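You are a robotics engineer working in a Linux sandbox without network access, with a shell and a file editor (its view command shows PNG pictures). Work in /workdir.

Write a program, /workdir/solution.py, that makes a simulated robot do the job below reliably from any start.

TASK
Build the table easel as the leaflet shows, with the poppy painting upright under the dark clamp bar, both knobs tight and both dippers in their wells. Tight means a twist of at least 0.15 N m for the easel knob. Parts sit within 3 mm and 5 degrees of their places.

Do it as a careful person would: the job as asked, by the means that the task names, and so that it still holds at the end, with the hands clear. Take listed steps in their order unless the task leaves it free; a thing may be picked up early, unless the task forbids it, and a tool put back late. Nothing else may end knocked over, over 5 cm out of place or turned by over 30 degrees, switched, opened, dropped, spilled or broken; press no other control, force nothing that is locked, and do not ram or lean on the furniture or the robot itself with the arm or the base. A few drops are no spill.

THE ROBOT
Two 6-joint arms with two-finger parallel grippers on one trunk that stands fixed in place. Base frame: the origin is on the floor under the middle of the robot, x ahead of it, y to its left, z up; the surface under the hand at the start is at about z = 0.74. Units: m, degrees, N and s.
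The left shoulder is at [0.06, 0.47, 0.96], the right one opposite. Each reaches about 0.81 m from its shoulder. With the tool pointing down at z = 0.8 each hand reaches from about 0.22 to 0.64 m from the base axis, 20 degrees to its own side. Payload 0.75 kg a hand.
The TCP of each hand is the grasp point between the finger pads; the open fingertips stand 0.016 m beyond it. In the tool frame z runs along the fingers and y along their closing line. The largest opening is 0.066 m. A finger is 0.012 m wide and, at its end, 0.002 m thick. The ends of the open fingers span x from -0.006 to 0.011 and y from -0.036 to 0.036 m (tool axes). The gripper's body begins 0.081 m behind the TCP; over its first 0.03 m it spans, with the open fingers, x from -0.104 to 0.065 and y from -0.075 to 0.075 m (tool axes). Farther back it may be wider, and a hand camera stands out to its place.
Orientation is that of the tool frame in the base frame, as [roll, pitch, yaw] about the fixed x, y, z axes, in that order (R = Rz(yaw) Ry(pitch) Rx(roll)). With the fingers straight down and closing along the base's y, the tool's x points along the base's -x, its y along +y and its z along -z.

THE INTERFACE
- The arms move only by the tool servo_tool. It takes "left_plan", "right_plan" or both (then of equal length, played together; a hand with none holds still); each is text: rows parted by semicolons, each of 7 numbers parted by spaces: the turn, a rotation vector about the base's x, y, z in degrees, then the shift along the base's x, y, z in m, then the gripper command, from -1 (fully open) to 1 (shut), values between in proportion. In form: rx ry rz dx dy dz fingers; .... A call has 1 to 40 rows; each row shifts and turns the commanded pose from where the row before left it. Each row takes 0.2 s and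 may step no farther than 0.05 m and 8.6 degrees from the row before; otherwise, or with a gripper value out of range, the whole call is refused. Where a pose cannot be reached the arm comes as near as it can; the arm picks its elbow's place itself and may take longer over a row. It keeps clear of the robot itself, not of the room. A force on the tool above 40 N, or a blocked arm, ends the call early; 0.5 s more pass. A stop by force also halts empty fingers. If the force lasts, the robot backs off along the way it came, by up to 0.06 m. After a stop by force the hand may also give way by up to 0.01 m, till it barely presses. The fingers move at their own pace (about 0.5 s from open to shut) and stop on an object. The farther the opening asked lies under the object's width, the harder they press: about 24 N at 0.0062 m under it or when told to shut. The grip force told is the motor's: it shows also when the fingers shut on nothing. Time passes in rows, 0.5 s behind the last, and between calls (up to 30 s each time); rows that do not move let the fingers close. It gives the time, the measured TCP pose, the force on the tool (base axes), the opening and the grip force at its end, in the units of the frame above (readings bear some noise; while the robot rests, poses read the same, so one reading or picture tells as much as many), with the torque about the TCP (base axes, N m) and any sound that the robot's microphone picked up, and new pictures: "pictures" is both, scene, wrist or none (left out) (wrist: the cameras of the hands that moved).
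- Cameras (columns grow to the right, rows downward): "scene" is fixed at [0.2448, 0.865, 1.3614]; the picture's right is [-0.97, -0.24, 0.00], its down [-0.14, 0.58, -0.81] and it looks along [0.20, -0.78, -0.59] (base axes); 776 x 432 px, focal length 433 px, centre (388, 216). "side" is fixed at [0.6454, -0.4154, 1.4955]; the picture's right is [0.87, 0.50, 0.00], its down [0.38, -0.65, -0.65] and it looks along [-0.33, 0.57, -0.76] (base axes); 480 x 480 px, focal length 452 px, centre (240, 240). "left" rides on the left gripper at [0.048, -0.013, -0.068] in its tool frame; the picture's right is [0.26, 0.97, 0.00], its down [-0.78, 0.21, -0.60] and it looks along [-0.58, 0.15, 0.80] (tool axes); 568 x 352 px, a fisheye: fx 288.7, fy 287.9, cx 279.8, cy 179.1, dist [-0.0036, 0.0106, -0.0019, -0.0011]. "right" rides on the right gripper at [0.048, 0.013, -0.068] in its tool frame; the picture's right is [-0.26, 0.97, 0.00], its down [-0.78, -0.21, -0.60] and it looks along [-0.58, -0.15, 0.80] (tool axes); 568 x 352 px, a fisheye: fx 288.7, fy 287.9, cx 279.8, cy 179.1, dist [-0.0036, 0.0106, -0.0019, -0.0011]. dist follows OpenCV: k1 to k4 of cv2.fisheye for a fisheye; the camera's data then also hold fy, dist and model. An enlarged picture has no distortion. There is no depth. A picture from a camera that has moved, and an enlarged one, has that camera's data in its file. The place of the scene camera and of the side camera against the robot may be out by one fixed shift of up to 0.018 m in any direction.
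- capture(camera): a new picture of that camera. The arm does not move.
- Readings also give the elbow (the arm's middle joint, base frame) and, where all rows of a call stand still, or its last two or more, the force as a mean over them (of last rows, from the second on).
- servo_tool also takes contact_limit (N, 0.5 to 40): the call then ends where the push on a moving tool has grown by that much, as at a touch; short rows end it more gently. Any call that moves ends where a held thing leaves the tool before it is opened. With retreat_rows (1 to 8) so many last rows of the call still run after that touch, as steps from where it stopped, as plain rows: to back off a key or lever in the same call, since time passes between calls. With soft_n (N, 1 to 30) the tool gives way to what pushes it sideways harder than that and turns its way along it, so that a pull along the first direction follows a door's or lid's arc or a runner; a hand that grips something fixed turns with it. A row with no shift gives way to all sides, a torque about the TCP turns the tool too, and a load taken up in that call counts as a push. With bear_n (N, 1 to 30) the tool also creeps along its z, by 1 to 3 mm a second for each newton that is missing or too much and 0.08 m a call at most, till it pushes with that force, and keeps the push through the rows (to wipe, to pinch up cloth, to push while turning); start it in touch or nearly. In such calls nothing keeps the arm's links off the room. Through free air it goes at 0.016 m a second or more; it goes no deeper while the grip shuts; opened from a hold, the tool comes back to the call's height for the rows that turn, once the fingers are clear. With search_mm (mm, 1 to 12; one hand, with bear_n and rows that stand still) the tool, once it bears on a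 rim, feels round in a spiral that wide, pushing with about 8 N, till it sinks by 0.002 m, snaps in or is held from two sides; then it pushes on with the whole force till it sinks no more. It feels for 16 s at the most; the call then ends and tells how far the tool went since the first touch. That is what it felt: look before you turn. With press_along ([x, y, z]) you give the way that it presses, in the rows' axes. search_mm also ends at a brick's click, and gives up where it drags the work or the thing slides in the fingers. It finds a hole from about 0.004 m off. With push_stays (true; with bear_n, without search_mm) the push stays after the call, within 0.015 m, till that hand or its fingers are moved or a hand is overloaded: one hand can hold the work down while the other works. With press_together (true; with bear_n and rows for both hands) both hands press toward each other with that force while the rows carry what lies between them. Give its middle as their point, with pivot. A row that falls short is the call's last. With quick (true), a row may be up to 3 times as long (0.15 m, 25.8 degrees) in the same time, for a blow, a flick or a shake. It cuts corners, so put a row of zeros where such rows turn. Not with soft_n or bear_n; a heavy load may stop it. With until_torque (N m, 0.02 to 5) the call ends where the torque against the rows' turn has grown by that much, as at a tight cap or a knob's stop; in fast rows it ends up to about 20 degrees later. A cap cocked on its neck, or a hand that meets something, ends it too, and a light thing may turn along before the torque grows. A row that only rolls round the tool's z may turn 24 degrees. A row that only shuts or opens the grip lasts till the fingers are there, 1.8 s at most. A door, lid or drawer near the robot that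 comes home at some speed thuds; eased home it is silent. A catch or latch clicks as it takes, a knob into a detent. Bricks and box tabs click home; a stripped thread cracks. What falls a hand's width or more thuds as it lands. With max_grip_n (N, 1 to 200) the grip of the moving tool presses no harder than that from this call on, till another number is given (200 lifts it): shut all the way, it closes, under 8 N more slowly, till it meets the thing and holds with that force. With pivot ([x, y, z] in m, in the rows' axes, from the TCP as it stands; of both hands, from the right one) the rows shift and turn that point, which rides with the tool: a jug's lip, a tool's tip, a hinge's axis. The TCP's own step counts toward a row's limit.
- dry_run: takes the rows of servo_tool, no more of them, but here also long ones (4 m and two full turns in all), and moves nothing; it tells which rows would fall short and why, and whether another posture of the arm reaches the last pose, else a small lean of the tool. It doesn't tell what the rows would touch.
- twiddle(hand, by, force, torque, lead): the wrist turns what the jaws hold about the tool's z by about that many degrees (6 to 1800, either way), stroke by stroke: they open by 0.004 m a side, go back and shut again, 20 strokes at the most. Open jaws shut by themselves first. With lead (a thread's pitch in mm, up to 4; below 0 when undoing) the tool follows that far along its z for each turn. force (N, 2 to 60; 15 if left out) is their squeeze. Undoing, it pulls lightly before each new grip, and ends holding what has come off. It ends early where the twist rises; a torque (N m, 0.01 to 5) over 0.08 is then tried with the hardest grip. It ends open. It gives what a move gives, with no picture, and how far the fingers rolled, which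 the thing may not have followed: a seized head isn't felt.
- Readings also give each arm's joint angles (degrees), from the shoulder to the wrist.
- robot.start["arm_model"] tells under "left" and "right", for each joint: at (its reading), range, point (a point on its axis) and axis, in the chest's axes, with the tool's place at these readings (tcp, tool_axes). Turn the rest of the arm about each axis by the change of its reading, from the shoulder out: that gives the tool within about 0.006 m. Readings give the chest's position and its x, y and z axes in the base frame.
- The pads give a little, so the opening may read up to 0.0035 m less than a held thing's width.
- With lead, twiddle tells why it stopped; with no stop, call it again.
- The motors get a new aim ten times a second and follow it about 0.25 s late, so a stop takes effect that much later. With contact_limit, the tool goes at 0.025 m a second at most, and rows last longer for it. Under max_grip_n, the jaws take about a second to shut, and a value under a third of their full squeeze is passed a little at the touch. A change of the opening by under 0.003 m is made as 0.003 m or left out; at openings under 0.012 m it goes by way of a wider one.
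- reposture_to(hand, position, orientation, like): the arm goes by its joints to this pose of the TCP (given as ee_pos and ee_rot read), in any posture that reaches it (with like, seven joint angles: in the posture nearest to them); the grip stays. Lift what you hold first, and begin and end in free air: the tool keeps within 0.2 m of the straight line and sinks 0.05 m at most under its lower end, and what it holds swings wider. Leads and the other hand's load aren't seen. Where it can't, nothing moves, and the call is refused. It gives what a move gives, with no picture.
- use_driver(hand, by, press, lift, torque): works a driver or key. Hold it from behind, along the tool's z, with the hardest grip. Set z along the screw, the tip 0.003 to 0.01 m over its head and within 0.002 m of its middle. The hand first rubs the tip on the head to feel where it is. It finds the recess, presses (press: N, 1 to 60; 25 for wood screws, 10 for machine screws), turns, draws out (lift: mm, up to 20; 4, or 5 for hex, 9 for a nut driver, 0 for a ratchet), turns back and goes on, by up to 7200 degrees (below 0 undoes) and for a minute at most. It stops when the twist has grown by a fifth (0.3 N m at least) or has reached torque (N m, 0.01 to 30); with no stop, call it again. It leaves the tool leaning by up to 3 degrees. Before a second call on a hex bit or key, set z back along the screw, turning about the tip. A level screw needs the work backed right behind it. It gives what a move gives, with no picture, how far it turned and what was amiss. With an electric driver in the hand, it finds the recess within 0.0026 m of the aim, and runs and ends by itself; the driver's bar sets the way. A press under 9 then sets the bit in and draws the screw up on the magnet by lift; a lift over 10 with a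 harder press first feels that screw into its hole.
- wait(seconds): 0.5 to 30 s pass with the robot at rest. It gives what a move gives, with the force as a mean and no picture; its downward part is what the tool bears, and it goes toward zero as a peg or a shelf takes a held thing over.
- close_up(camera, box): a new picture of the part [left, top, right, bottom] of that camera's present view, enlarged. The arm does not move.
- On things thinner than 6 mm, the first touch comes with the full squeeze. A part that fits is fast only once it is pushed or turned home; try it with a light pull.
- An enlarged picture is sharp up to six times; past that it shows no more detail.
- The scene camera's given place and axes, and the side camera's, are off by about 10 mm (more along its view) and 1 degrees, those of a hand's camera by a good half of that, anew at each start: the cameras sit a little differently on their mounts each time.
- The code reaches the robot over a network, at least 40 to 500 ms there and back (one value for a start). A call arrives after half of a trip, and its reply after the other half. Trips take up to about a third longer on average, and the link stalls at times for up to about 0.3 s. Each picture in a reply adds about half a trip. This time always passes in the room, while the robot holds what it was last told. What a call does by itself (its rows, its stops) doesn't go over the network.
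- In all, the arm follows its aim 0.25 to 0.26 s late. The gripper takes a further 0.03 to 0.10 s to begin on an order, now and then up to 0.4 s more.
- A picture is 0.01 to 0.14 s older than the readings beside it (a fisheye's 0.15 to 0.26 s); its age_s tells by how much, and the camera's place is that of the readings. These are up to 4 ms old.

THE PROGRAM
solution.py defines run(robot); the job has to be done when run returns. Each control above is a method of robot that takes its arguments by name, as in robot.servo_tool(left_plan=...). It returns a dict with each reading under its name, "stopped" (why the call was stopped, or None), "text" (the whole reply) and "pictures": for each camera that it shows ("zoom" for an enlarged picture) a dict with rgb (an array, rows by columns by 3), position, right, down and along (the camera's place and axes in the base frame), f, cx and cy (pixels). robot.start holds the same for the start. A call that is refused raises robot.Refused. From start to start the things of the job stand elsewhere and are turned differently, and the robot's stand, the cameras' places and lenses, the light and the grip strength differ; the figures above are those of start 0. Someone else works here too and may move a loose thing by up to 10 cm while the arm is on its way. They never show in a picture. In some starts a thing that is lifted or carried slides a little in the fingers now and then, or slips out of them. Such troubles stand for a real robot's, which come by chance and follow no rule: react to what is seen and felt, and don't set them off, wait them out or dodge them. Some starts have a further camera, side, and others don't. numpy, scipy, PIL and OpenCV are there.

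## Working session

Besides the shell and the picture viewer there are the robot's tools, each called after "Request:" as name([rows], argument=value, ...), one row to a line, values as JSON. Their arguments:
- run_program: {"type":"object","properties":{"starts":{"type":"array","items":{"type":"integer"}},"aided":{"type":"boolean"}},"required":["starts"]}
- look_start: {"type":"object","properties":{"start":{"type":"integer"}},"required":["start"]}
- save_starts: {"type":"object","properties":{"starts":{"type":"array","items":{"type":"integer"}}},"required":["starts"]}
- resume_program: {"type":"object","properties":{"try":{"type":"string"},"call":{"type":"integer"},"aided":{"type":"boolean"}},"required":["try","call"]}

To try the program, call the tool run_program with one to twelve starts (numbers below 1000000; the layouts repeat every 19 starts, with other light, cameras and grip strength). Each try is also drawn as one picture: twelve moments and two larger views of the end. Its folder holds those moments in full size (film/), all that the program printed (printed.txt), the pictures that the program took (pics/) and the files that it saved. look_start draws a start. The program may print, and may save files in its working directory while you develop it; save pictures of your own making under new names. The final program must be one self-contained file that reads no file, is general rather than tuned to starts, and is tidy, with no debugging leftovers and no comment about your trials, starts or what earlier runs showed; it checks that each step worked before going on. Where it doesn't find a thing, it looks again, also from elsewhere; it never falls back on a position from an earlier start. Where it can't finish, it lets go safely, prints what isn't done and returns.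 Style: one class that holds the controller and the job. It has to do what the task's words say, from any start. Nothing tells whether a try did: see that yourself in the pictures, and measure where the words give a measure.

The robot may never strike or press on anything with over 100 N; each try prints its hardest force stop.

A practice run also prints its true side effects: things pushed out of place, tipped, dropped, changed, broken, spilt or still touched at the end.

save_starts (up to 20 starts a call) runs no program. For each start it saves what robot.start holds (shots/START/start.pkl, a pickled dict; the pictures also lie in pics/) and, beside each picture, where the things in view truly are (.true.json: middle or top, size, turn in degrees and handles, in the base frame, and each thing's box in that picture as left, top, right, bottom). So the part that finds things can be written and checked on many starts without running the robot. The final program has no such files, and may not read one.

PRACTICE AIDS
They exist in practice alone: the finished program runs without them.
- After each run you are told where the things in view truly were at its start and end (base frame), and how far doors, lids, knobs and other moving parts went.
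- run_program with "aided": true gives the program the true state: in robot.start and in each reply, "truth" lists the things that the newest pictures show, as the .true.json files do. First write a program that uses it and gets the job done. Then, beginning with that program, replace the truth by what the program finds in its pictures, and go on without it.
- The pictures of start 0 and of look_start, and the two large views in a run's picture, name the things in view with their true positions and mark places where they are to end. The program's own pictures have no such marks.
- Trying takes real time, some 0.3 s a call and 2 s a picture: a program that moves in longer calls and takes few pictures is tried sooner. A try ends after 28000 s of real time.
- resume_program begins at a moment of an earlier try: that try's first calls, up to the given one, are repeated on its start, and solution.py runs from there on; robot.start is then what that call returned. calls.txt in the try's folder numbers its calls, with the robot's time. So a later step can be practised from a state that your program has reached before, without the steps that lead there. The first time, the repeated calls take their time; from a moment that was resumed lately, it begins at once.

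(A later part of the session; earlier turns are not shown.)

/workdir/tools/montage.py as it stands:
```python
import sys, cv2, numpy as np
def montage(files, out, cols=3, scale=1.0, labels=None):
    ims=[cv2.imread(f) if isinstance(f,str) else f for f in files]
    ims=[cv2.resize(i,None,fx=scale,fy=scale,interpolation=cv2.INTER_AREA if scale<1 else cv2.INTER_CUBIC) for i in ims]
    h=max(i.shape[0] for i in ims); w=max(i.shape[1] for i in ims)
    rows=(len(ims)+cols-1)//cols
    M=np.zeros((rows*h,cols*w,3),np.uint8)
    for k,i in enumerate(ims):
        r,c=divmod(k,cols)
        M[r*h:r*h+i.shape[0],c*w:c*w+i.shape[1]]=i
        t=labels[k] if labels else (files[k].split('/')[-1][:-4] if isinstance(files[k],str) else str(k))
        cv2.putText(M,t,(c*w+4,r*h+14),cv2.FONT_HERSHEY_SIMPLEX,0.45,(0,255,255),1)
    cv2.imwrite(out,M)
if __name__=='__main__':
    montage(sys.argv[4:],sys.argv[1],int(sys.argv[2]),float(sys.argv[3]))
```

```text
[485]   load True [ 0.46 -1.54 -0.11  0.79  0.35 -1.04]
[487]   lowered [-0.12  0.75 -0.1  -1.02 -0.04  5.86] [1.6, -6.8, 12.5]
== s7 call 492 t=906 cpu=71
[492] STEP 8 tightening of the knob
[492]   strokes right 210 lean 0 -0.25 30
setback: the knob 1 is not where it was seen
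[502]   strokes right 210 lean 0 -0.28 30
[516]    stroke 240 [-0.07] 0.06 [37.5, 26.3]
  !! call 517 servo_tool None ['heard: thud']
  !! call 518 servo_tool None ['heard: thud, thud']
[521]    stroke 240 [] 0.06 [37.5, 0.0]
setback: the result was not confirmed
[525]   strokes right 210 lean 0 -0.27 240
setback: the knob 1 is not where it was seen
[530]   strokes right 210 lean 0 -0.27 240
setback: the knob 1 is not where it was seen
[535]   strokes right 210 lean 0 -0.27 240
setback: the knob 1 is not where it was seen
[540]   strokes right 210 lean 0 -0.27 240
setback: the knob 1 is not where it was seen
== s8 call 545 t=994 cpu=72

start 9: the program ran to its end; ended at 1320 s after 786 calls; force stops 0; side effects: easel knob1 is still touched; picture: runs/025_start9/film.png
truly, at the start (base frame, m): easel base middle [0.504, 0.117, 0.773], turned -91.0 degrees; easel post middle [0.506, 0.458, 0.773], turned -88.0 degrees; water dipper middle [0.398, -0.099, 0.769], turned -97.0 degrees; easel post middle [0.508, 0.409, 0.773], turned -88.0 degrees; water dipper middle [0.412, -0.038, 0.769], turned -20.0 degrees; easel ledge middle [0.465, -0.152, 0.776], turned -97.0 degrees; poppy painting middle [0.641, -0.173, 0.824], turned -97.0 degrees; easel clamp bar middle [0.591, -0.124, 0.76], turned -84.0 degrees; easel head rail middle [0.51, 0.349, 0.772], turned 2.0 degrees; easel knob middle [0.515, 0.27, 0.758], turned -119.0 degrees; easel knob middle [0.623, 0.285, 0.758], turned -88.0 degrees; easel parts board middle [0.509, 0.369, 0.752], turned -88.0 degrees; easel parts board middle [0.507, -0.157, 0.759], turned -97.0 degrees
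truly, at the end (base frame, m): easel base middle [0.442, 0.121, 0.773], turned 1.0 degrees; easel post middle [0.516, 0.152, 0.896], turned -179.0 degrees; water dipper middle [0.394, -0.098, 0.769], turned -97.0 degrees; easel post middle [0.367, 0.151, 0.896], turned -179.0 degrees; water dipper middle [0.409, -0.037, 0.769], turned -20.0 degrees; easel ledge middle [0.442, 0.129, 0.815], turned 1.0 degrees; poppy painting middle [0.443, 0.138, 0.893], turned 0.0 degrees; easel clamp bar middle [0.441, 0.161, 0.971], turned 1.0 degrees; easel head rail middle [0.442, 0.174, 1.011], turned 1.0 degrees; easel knob middle [0.516, 0.176, 1.026], turned -120.0 degrees; easel knob middle [0.347, 0.44, 1.171], turned -80.0 degrees
rue [0.25 2.97 0.36 0.06 0.89 2.76]
[534]   load True [ 0.1   3.01  0.6  -0.3   1.1   3.3 ]
[537]   inspect False [0.7  0.72 1.96 1.1  1.04 0.73]
[540]   inspect True [0.65 0.62 1.95 0.55 0.96 0.46]
[543]   inspect True [0.57 0.59 1.95 0.5  0.59 0.43]
[546]   load True [ 0.12  2.94  0.6  -0.25  1.16  3.23]
[552]   load True [ 0.08  4.91  0.67 -0.35  1.26  3.86]
[554]   lowered [ 0.2   0.43 -0.22  0.16  0.28  5.33] [0.7, 0.0, 4.6]
== s7 call 559 t=978 cpu=122
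[559] STEP 8 tightening of the knob
[559]   strokes left 90 lean 10 -1.60 150
[579]    stroke 240 [-0.04] 0.08 [27.0, 50.5]
[587]    stroke 330 [-0.03] 0.06 [27.0, 50.5]
[729]    stroke 2040.0 [-0.02, -0.04, -0.02, 0.01, 0.03] 0.07 [26.7, 50.5]
[748]    stroke 2130.0 [-0.06, 0.02, -0.04, -0.06, 0.02, -0.02, -0.01, 0.03, 0.07, 0.03, -0.0, 0.0] 0.07 [26.7, 50.5]
[762]    stroke 2194.0 [0.01, -0.01, 0.0, 0.0, 0.06, 0.15, 0.24, 0.31] 0.07 [26.5, 50.5]
[769]   inspect True [0.59 0.45 0.5  0.35 0.4  0.6 ]
[769]   seated True [ 0.47 -0.02  0.   -0.19 -0.4   1.37]
== s8 call 769 t=1290 cpu=124
[769] STEP 9 knob
[769] pick {'name': 'knob 2', 'hand': 'left', 'skew': '0', 'twin': '17', 'grip': '7', 'ease': 1.17, 'merit': 2.06} [-2.17  0.   19.95] [-0.17 -0.   -0.98]
[782]   closed [ 0.02 -0.2   0.04 -0.31 -0.55 -0.32] 26.5
[785]   load True [ 0.31  4.09 -0.04 -1.11  0.22 -0.58]
[785] handover left
setback: no grip can bring the knob 2 to its place
[785] handover left
setback: no grip can bring the knob 2 to its place
[785] handover left
setback: no grip can bring the knob 2 to its place
[785] handover left
setback: no grip can bring the knob 2 to its place
[785] handover left
setback: no grip can bring the knob 2 to its place
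[785] handover left
setback: no grip can bring the knob 2 to its place
== s9 call 785 t=1311 cpu=128

start 14: the program crashed; ended at 31 s after 24 calls; force stops 0; side effects: none; picture: runs/025_start14/film.png
truly, at the start (base frame, m): easel base middle [0.563, 0.055, 0.773], turned -94.0 degrees; easel post middle [0.544, 0.403, 0.773], turned -85.0 degrees; water dipper middle [0.452, -0.141, 0.769], turned -96.0 degrees; easel post middle [0.548, 0.353, 0.773], turned -85.0 degrees; water dipper middle [0.443, -0.231, 0.769], turned -96.0 degrees; easel ledge middle [0.52, -0.193, 0.776], turned -96.0 degrees; poppy painting middle [0.696, -0.211, 0.824], turned -96.0 degrees; easel clamp bar middle [0.578, -0.194, 0.771], turned 86.0 degrees; easel head rail middle [0.553, 0.293, 0.772], turned 5.0 degrees; easel knob middle [0.554, 0.23, 0.758], turned 115.0 degrees; easel knob middle [0.668, 0.235, 0.758], turned -85.0 degrees; easel parts board middle [0.551, 0.313, 0.752], turned -85.0 degrees
truly, at the end (base frame, m): easel base middle [0.563, 0.055, 0.773], turned -94.0 degrees; easel post middle [0.544, 0.403, 0.773], turned -85.0 degrees; water dipper middle [0.452, -0.141, 0.769], turned -96.0 degrees; easel post middle [0.548, 0.353, 0.773], turned -85.0 degrees; water dipper middle [0.443, -0.231, 0.769], turned -96.0 degrees; easel ledge middle [0.52, -0.193, 0.776], turned -96.0 degrees; poppy painting middle [0.696, -0.211, 0.824], turned -96.0 degrees; easel clamp bar middle [0.578, -0.194, 0.771], turned 86.0 degrees; easel head rail middle [0.553, 0.293, 0.772], turned 5.0 degrees; easel knob middle [0.554, 0.23, 0.758], turned 115.0 degrees; easel knob middle [0.668, 0.235, 0.758], turned -85.0 degrees
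Traceback (most recent call last):
  File "solution.py", line 4, in run
    b=Aided(robot); b.survey(); b.checkpoint('surveyed'); b.go()
                    ~~~~~~~~^^
  File "/workdir/dev/aided.py", line 26, in survey
    B=b.place('right board'); b.keep_out=np.r_[b.keep_out,carried(B,np.array(bulk(145,400,0,290,0,63).solids)),carried(B@shift(0,180)@turn(X,-25),np.array(bulk(-700,300,0,50,0,290).solids))]
  File "/workdir/dev/easel.py", line 567, in place
    frame = self.frames[name]
            ~~~~~~~~~~~^^^^^^
KeyError: 'right board'

start 15: the program ran to its end; ended at 513 s after 270 calls; force stops 1, the hardest at 40 N; side effects: easel post1 is still touched; easel base does not stay where it was left; picture: runs/025_start15/film.png
truly, at the start (base frame, m): easel base middle [0.578, 0.0, 0.773], turned -4.0 degrees; easel post middle [0.508, 0.346, 0.773], turned -88.0 degrees; water dipper middle [0.402, -0.171, 0.769], turned 44.0 degrees; easel post middle [0.51, 0.296, 0.773], turned -88.0 degrees; water dipper middle [0.392, -0.328, 0.769], turned -174.0 degrees; easel ledge middle [0.477, -0.279, 0.776], turned -91.0 degrees; poppy painting middle [0.654, -0.282, 0.824], turned -91.0 degrees; easel clamp bar middle [0.555, -0.281, 0.771], turned -91.0 degrees; easel head rail middle [0.512, 0.236, 0.772], turned 2.0 degrees; easel knob middle [0.388, 0.124, 0.755], turned -165.0 degrees; easel knob middle [0.624, 0.172, 0.758], turned -88.0 degrees; easel parts board middle [0.511, 0.256, 0.752], turned -88.0 degrees; easel parts board middle [0.519, -0.28, 0.759], turned -91.0 degrees
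truly, at the end (base frame, m): easel base middle [0.248, 0.458, 1.035], turned 174.0 degrees; easel post middle [0.508, 0.346, 0.773], turned -88.0 degrees; water dipper middle [0.405, -0.192, 0.769], turned 43.0 degrees; easel post middle [0.337, 0.441, 1.188], turned -96.0 degrees; water dipper middle [0.392, -0.328, 0.769], turned -174.0 degrees; easel ledge middle [0.477, -0.279, 0.776], turned -91.0 degrees; poppy painting middle [0.654, -0.282, 0.824], turned -91.0 degrees; easel clamp bar middle [0.555, -0.281, 0.771], turned -91.0 degrees; easel head rail middle [0.512, 0.236, 0.772], turned 2.0 degrees; easel knob middle [0.388, 0.124, 0.755], turned -165.0 degrees; easel knob middle [0.624, 0.172, 0.758], turned -88.0 degrees
 8.45]
[192]   inspect False [0.33 1.61 1.64 4.71 2.51 8.45]
[195]   inspect False [0.33 1.61 1.64 4.71 2.51 8.45]
[198]   inspect False [0.33 1.61 1.64 4.71 2.51 8.45]
setback: the post 2 and its place could not be seen together
[203]   load True [-0.03 -9.54 -1.28  4.39  0.42  3.81]
[205]   load True [-0.03 -9.81 -1.25  4.37  0.42  3.79]
[208]   inspect False [ 0.33  1.62  1.84  4.8   2.49 10.  ]
[211]   inspect False [ 0.33  1.62  1.84  4.8   2.49 10.  ]
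[214]   inspect False [ 0.33  1.62  1.84  4.8   2.49 10.  ]
[217]   inspect False [ 0.33  1.62  1.84  4.8   2.49 10.  ]
[220]   inspect False [ 0.33  1.62  1.84  4.8   2.49 10.  ]
[223]   inspect False [ 0.33  1.62  1.84  4.8   2.49 10.  ]
setback: the post 2 and its place could not be seen together
[226]   load True [ -0.02 -10.35  -1.14   4.31   0.41   3.8 ]
[228]   load True [ -0.04 -10.45  -1.09   4.32   0.41   3.83]
[231]   inspect False [ 0.36  1.71  2.01  5.01  2.53 11.35]
[234]   inspect False [ 0.36  1.71  2.01  5.01  2.53 11.35]
[237]   inspect False [ 0.36  1.71  2.01  5.01  2.53 11.35]
[240]   inspect False [ 0.36  1.71  2.01  5.01  2.53 11.35]
[243]   inspect False [ 0.36  1.71  2.01  5.01  2.53 11.35]
[246]   inspect False [ 0.36  1.71  2.01  5.01  2.53 11.35]
setback: the post 2 and its place could not be seen together
[249]   load True [-0.12 -9.95 -0.83  4.31  0.41  3.85]
[251]   load True [ -0.13 -10.09  -0.78   4.31   0.41   3.81]
[254]   inspect True [0.32 1.05 1.09 2.43 0.98 2.26]
[257]   inspect True [0.25 0.42 0.71 0.73 0.59 0.95]
[261]   load True [  0.18 -11.17  -0.35   4.06   0.39   3.2 ]
[266]   load True [  0.18 -11.44  -0.15   4.01   0.36   3.14]
[268]   lowered [ 1.19 -1.11 -0.11  2.34  6.15 36.17] [6.0, -7.1, -8.1]
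setback: the post 2 caught on its way down
== s1 call 268 t=499 cpu=77

start 16: the program ran to its end; ended at 648 s after 293 calls; force stops 0; side effects: easel post0 is still touched; picture: runs/025_start16/film.png
truly, at the start (base frame, m): easel base middle [0.593, -0.058, 0.773], turned -91.0 degrees; easel post middle [0.556, 0.304, 0.773], turned -90.0 degrees; water dipper middle [0.438, -0.225, 0.769], turned -46.0 degrees; easel post middle [0.557, 0.254, 0.773], turned -90.0 degrees; water dipper middle [0.451, -0.361, 0.769], turned -85.0 degrees; easel ledge middle [0.52, -0.31, 0.776], turned -85.0 degrees; poppy painting middle [0.696, -0.295, 0.824], turned -85.0 degrees; easel clamp bar middle [0.598, -0.303, 0.771], turned -85.0 degrees; easel head rail middle [0.557, 0.194, 0.772], turned 0.0 degrees; easel knob middle [0.524, 0.149, 0.758], turned 75.0 degrees; easel knob middle [0.667, 0.127, 0.758], turned -90.0 degrees; easel parts board middle [0.562, -0.306, 0.759], turned -85.0 degrees; easel parts board middle [0.557, 0.214, 0.752], turned -90.0 degrees; red painting shirt middle [0.712, -0.587, 0.762], its own corners (two of the hem, then the upper outer ends) [[0.692, -0.629, 0.741], [0.726, -0.594, 0.762], [0.645, -0.671, 0.743], [0.786, -0.619, 0.741]], the middle of its top edge [0.634, -0.487, 0.744], 24% lying open
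truly, at the end (base frame, m): easel base middle [0.489, -0.045, 0.773], turned -1.0 degrees; easel post middle [0.33, 0.442, 1.178], turned -95.0 degrees; water dipper middle [0.438, -0.225, 0.769], turned -46.0 degrees; easel post middle [0.557, 0.254, 0.773], turned -90.0 degrees; water dipper middle [0.451, -0.361, 0.769], turned -85.0 degrees; easel ledge middle [0.52, -0.31, 0.776], turned -85.0 degrees; poppy painting middle [0.696, -0.295, 0.824], turned -85.0 degrees; easel clamp bar middle [0.598, -0.303, 0.771], turned -85.0 degrees; easel head rail middle [0.557, 0.194, 0.772], turned 0.0 degrees; easel knob middle [0.524, 0.149, 0.758], turned 75.0 degrees; easel knob middle [0.667, 0.127, 0.758], turned -90.0 degrees
se [0.35 1.62 1.28 4.55 2.57 6.11]
setback: the post 1 and its place could not be seen together
[212]   load True [ -2.26 -16.42   0.3    1.82   2.88   6.27]
[214]   load True [ -2.37 -17.52   0.33   1.73   2.89   6.22]
[217]   inspect False [0.38 1.96 1.47 5.21 2.57 8.22]
[220]   inspect False [0.38 1.96 1.47 5.21 2.58 8.22]
[223]   inspect False [0.38 1.96 1.47 5.2  2.57 8.22]
[226]   inspect False [0.38 1.96 1.47 5.2  2.58 8.22]
[229]   inspect False [0.38 1.96 1.47 5.2  2.58 8.22]
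[232]   inspect False [0.38 1.96 1.47 5.2  2.58 8.22]
setback: the post 1 and its place could not be seen together
[236]   load True [ -2.21 -22.15  -0.05   2.47   2.89   6.22]
[238]   load True [ -2.17 -23.5    0.2    2.78   2.86   6.24]
[241]   inspect False [0.35 1.89 1.63 5.21 2.53 9.9 ]
[244]   inspect False [0.35 1.89 1.63 5.21 2.53 9.9 ]
[247]   inspect False [0.35 1.89 1.63 5.21 2.53 9.9 ]
[250]   inspect False [0.35 1.89 1.63 5.21 2.53 9.9 ]
[253]   inspect False [0.35 1.89 1.63 5.21 2.53 9.9 ]
[256]   inspect False [0.35 1.89 1.63 5.21 2.53 9.9 ]
setback: the post 1 and its place could not be seen together
[260]   load True [ -2.2  -26.66   0.28   3.09   2.85   6.34]
[262]   load True [ -2.13 -26.93   0.3    3.26   2.83   6.35]
[265]   inspect False [ 0.31  1.75  1.78  5.07  2.49 11.31]
[268]   inspect False [ 0.31  1.75  1.78  5.07  2.49 11.31]
[271]   inspect False [ 0.31  1.75  1.78  5.07  2.5  11.31]
[274]   inspect True [ 0.31  1.74  1.61  4.71  1.22 11.31]
[277]   inspect True [0.27 0.46 0.98 0.73 1.   1.19]
[282]   load False [ -2.31 -28.51   0.4   10.45   2.84  10.05]
[289]   load False [ -2.31 -28.51   0.4   10.45   2.84  10.05]
[291]   lowered [-0.52 -0.39 -0.01  0.13 -2.86 47.08] [1.6, -2.0, -4.7]
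setback: the post 1 caught on its way down
== s1 call 291 t=636 cpu=92

start 17: the program ran to its end; ended at 844 s after 414 calls; force stops 0; side effects: none; picture: runs/025_start17/film.png
truly, at the start (base frame, m): easel base middle [0.492, 0.001, 0.773], turned 74.0 degrees; easel post middle [0.505, 0.345, 0.773], turned -90.0 degrees; water dipper middle [0.408, -0.17, 0.769], turned -8.0 degrees; easel post middle [0.505, 0.295, 0.773], turned -90.0 degrees; water dipper middle [0.415, -0.291, 0.769], turned 20.0 degrees; easel ledge middle [0.477, -0.276, 0.776], turned -88.0 degrees; poppy painting middle [0.654, -0.27, 0.824], turned -88.0 degrees; easel clamp bar middle [0.562, -0.268, 0.771], turned -71.0 degrees; easel head rail middle [0.505, 0.235, 0.772], turned 0.0 degrees; easel knob middle [0.501, 0.193, 0.758], turned 163.0 degrees; easel knob middle [0.615, 0.167, 0.758], turned -90.0 degrees; easel parts board middle [0.505, 0.255, 0.752], turned -90.0 degrees; easel parts board middle [0.519, -0.275, 0.759], turned -88.0 degrees
truly, at the end (base frame, m): easel base middle [0.47, 0.147, 0.778], turned 68.0 degrees; easel post middle [0.414, 0.084, 0.898], turned 158.0 degrees; water dipper middle [0.415, -0.019, 0.769], turned -24.0 degrees; easel post middle [0.469, 0.223, 0.904], turned 158.0 degrees; easel ledge middle [0.462, 0.148, 0.82], turned 68.0 degrees; poppy painting middle [0.548, -0.128, 0.785], turned -96.0 degrees; easel clamp bar middle [0.486, -0.168, 0.771], turned -98.0 degrees; easel head rail middle [0.54, 0.308, 0.772], turned -8.0 degrees; easel knob middle [0.53, 0.267, 0.758], turned 155.0 degrees; easel knob middle [0.639, 0.225, 0.758], turned -99.0 degrees
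  5.61 18.3  33.98  6.96]
setback: the painting and its place could not be seen together
[343]   load False [-13.    -0.26  -0.03  -0.15  -2.25  -2.22]
[345]   load False [-13.    -0.26  -0.03  -0.15  -2.25  -2.22]
[348]   inspect False [14.39  9.01  5.83 23.18 34.09  8.88]
[352]   inspect False [14.39  9.01  5.83 23.18 34.09  8.88]
[355]   inspect False [14.39  9.01  5.83 23.18 34.09  8.88]
[358]   inspect False [14.39  9.01  5.83 23.18 34.09  8.88]
[361]   inspect False [14.39  9.01  5.83 23.18 34.09  8.88]
[364]   inspect False [14.39  9.01  5.83 23.18 34.09  8.88]
setback: the painting and its place could not be seen together
[368]   load True [ 12.91 -39.81   2.14 -40.38   0.53  50.01]
[371]   load False [ 12.91 -39.81   2.14 -40.38   0.53  50.01]
[374]   inspect False [ 7.6   7.54  1.31 18.77 19.76  8.34]
[377]   inspect False [ 7.6   7.54  1.31 18.77 19.76  8.34]
  !! call 378 servo_tool stopped in row 11 (right hand): the held thing left the tool; the commanded pose is now the measured one ['heard: thud']
setback: the painting slipped out of the fingers
[388] lost painting 1
[388] pick {'name': 'painting', 'hand': 'right', 'skew': '26', 'twin': '0', 'grip': '83', 'ease': 0.48, 'merit': 1.78} [ -4.     0.   145.39] [ 0.17 -0.   -0.98]
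setback: the painting is not where it was seen
[398] lost painting 1
[398] pick {'name': 'painting', 'hand': 'right', 'skew': '26', 'twin': '0', 'grip': '83', 'ease': 0.44, 'merit': 1.75} [ -4.     0.   145.39] [ 0.17 -0.   -0.98]
setback: the painting is not where it was seen
[408] lost painting 1
[408] pick {'name': 'painting', 'hand': 'right', 'skew': '26', 'twin': '0', 'grip': '83', 'ease': 0.45, 'merit': 1.75} [ -4.     0.   145.39] [ 0.17 -0.   -0.98]
setback: the painting is not where it was seen
== s4 call 413 t=838 cpu=93
```

```bash
cd /workdir; for d in runs/025*; do echo "## $d $(grep '==' $d/printed.txt | tail -1) $(ls -l --time-style=full-iso $d/ck_surveyed.pk $d/film.png | awk '{print substr($7,1,5)}' | tr '\n' ' ')"; grep -E "setback|!!|Error|lost" $d/printed.txt | cut -c1-150 | uniq -c | head -8; done
```

```text
## runs/025_start0 == s5 call 337 t=636 cpu=59 02:04 00:00 
      1 setback: the post 1 is not where it was seen
      1 [164] lost post 1 1
      6 setback: the left arm found no clear way
## runs/025_start1 == s3 call 200 t=410 cpu=35 02:03 00:00 
      6 setback: the left arm found no clear way
## runs/025_start14  00:00 
      1 KeyError: 'right board'
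## runs/025_start15 == s1 call 268 t=499 cpu=77 02:04 00:00 
      1   !! call 94 servo_tool stopped in row 6 (right hand): the force on the tool passed its limit at 40 N (the readings are from after the stop); the comm
      1 setback: the post 2 caught on its way down
      4 setback: the post 2 and its place could not be seen together
      1 setback: the post 2 caught on its way down
## runs/025_start16 == s1 call 291 t=636 cpu=92 02:05 00:00 
      2 setback: the post 1 caught on its way down
      3 setback: the post 1 and its place could not be seen together
      1 setback: the post 1 caught on its way down
## runs/025_start17 == s4 call 413 t=838 cpu=93 02:05 00:00 
      1 setback: the post 2 caught on its way down
      1   !! call 312 servo_tool stopped in row 19 (right hand): the arm was blocked; the commanded pose is now the measured one []
      1   !! call 313 servo_tool None ['heard: thud, thud']
      1   !! call 325 servo_tool stopped in row 21 (left hand): the arm was blocked; the commanded pose is now the measured one []
      1   !! call 327 servo_tool stopped in row 18 (left hand): the arm was blocked; the commanded pose is now the measured one []
      1   !! call 328 servo_tool stopped in row 4 (left hand): the held thing left the tool; the commanded pose is now the measured one []
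      2 setback: the painting and its place could not be seen together
      1   !! call 378 servo_tool stopped in row 11 (right hand): the held thing left the tool; the commanded pose is now the measured one ['heard: thud']
## runs/025_start2 == s4 call 551 t=1249 cpu=86 02:05 00:00 
      3 setback: the ledge caught on its way down
      2 setback: the ledge has moved
      4 setback: the painting is not where it was seen
      1 setback: the painting has moved
      1 setback: the painting caught on its way down
## runs/025_start3 == s0 call 84 t=337 cpu=427 02:04 00:00 
      6 setback: the left arm found no clear way
## runs/025_start5 == s3 call 200 t=380 cpu=75 02:04 00:00 
      6 setback: no grip can bring the ledge to its place
## runs/025_start7 == s4 call 345 t=646 cpu=82 02:04 00:00 
      1 setback: the painting is not where it was seen
      1 [300] lost painting 1
      1 setback: the painting is not where it was seen
      1 [310] lost painting 1
      1 setback: the painting is not where it was seen
      1 [320] lost painting 1
      1 setback: the painting is not where it was seen
      1 [330] lost painting 1
## runs/025_start8 == s8 call 545 t=994 cpu=72 02:04 00:00 
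      1 setback: the knob 1 is not where it was seen
      1   !! call 517 servo_tool None ['heard: thud']
      1   !! call 518 servo_tool None ['heard: thud, thud']
      1 setback: the result was not confirmed
      4 setback: the knob 1 is not where it was seen
## runs/025_start9 == s9 call 785 t=1311 cpu=128 02:04 00:00 
      1   !! call 299 servo_tool stopped in row 9 (right hand): the held thing left the tool; the commanded pose is now the measured one []
      1 setback: the painting slipped out of the fingers
      1 [304] lost painting 1
      1 setback: the painting could not be lined up
      1 setback: the left arm found no clear way
      6 setback: no grip can bring the knob 2 to its placels: cannot access 'runs/025_start14/ck_surveyed.pk': No such file or directory
```

```bash
cd /workdir; grep -A9 "STEP 4" runs/025_start9/printed.txt | cut -c1-170; grep -A12 "STEP 4" runs/025_start17/printed.txt | cut -c1-170; python tools/montage.py view/a.png 3 0.85 $(ls runs/025_start2/v04[345]*right.jpg | head -4) $(ls runs/025_start7/v029[1-9]*right.jpg | head -1) $(ls runs/025_start9/v029*right.jpg | tail -1) $(ls runs/025_start17/v03[012]*right.jpg | head -3)
```

```text
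[283] STEP 4 painting
[283] pick {'name': 'painting', 'hand': 'right', 'skew': '0', 'twin': '0', 'grip': '230', 'ease': 1.37, 'merit': 1.37} [105.29  -0.   141.9 ] [-0.87  0.   -0.5 ]
[295]   closed [ 0.1   0.01 -0.08  0.7  -0.39 -1.45] 3.0
[298]   load True [ 0.69 -9.88  0.92 -8.41  0.74  5.39]
[298] handover right
  !! call 299 servo_tool stopped in row 9 (right hand): the held thing left the tool; the commanded pose is now the measured one []
setback: the painting slipped out of the fingers
[304] lost painting 1
[304] pick {'name': 'painting', 'hand': 'right', 'skew': '0', 'twin': '0', 'grip': '143', 'ease': 1.36, 'merit': 1.46} [ 36.7  -0.  140.4] [-0.87  0.   -0.5 ]
[319]   closed [ 0.01 -0.11 -0.02  1.05  0.78 -0.6 ] 3.0
[295] STEP 4 painting
[295] pick {'name': 'painting', 'hand': 'right', 'skew': '26', 'twin': '0', 'grip': '83', 'ease': 0.45, 'merit': 1.75} [ -4.     0.   145.39] [ 0.17 -0.   -0.98]
[308]   closed [-25.71  -0.26   0.24  -0.15  -6.95  -2.48] 10.8
[311]   load False [-13.    -0.26  -0.03  -0.15  -2.25  -2.22]
  !! call 312 servo_tool stopped in row 19 (right hand): the arm was blocked; the commanded pose is now the measured one []
  !! call 313 servo_tool None ['heard: thud, thud']
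[316]   load False [-13.    -0.26  -0.03  -0.15  -2.25  -2.22]
[318]   load True [-13.    -0.26  -0.03  -0.15  -2.25  -2.22]
[321]   inspect False [14.35  7.12  5.61 18.3  33.98  6.96]
[324]   inspect False [14.35  7.12  5.61 18.3  33.98  6.96]
  !! call 325 servo_tool stopped in row 21 (left hand): the arm was blocked; the commanded pose is now the measured one []
  !! call 327 servo_tool stopped in row 18 (left hand): the arm was blocked; the commanded pose is now the measured one []
  !! call 328 servo_tool stopped in row 4 (left hand): the held thing left the tool; the commanded pose is now the measured one []
```

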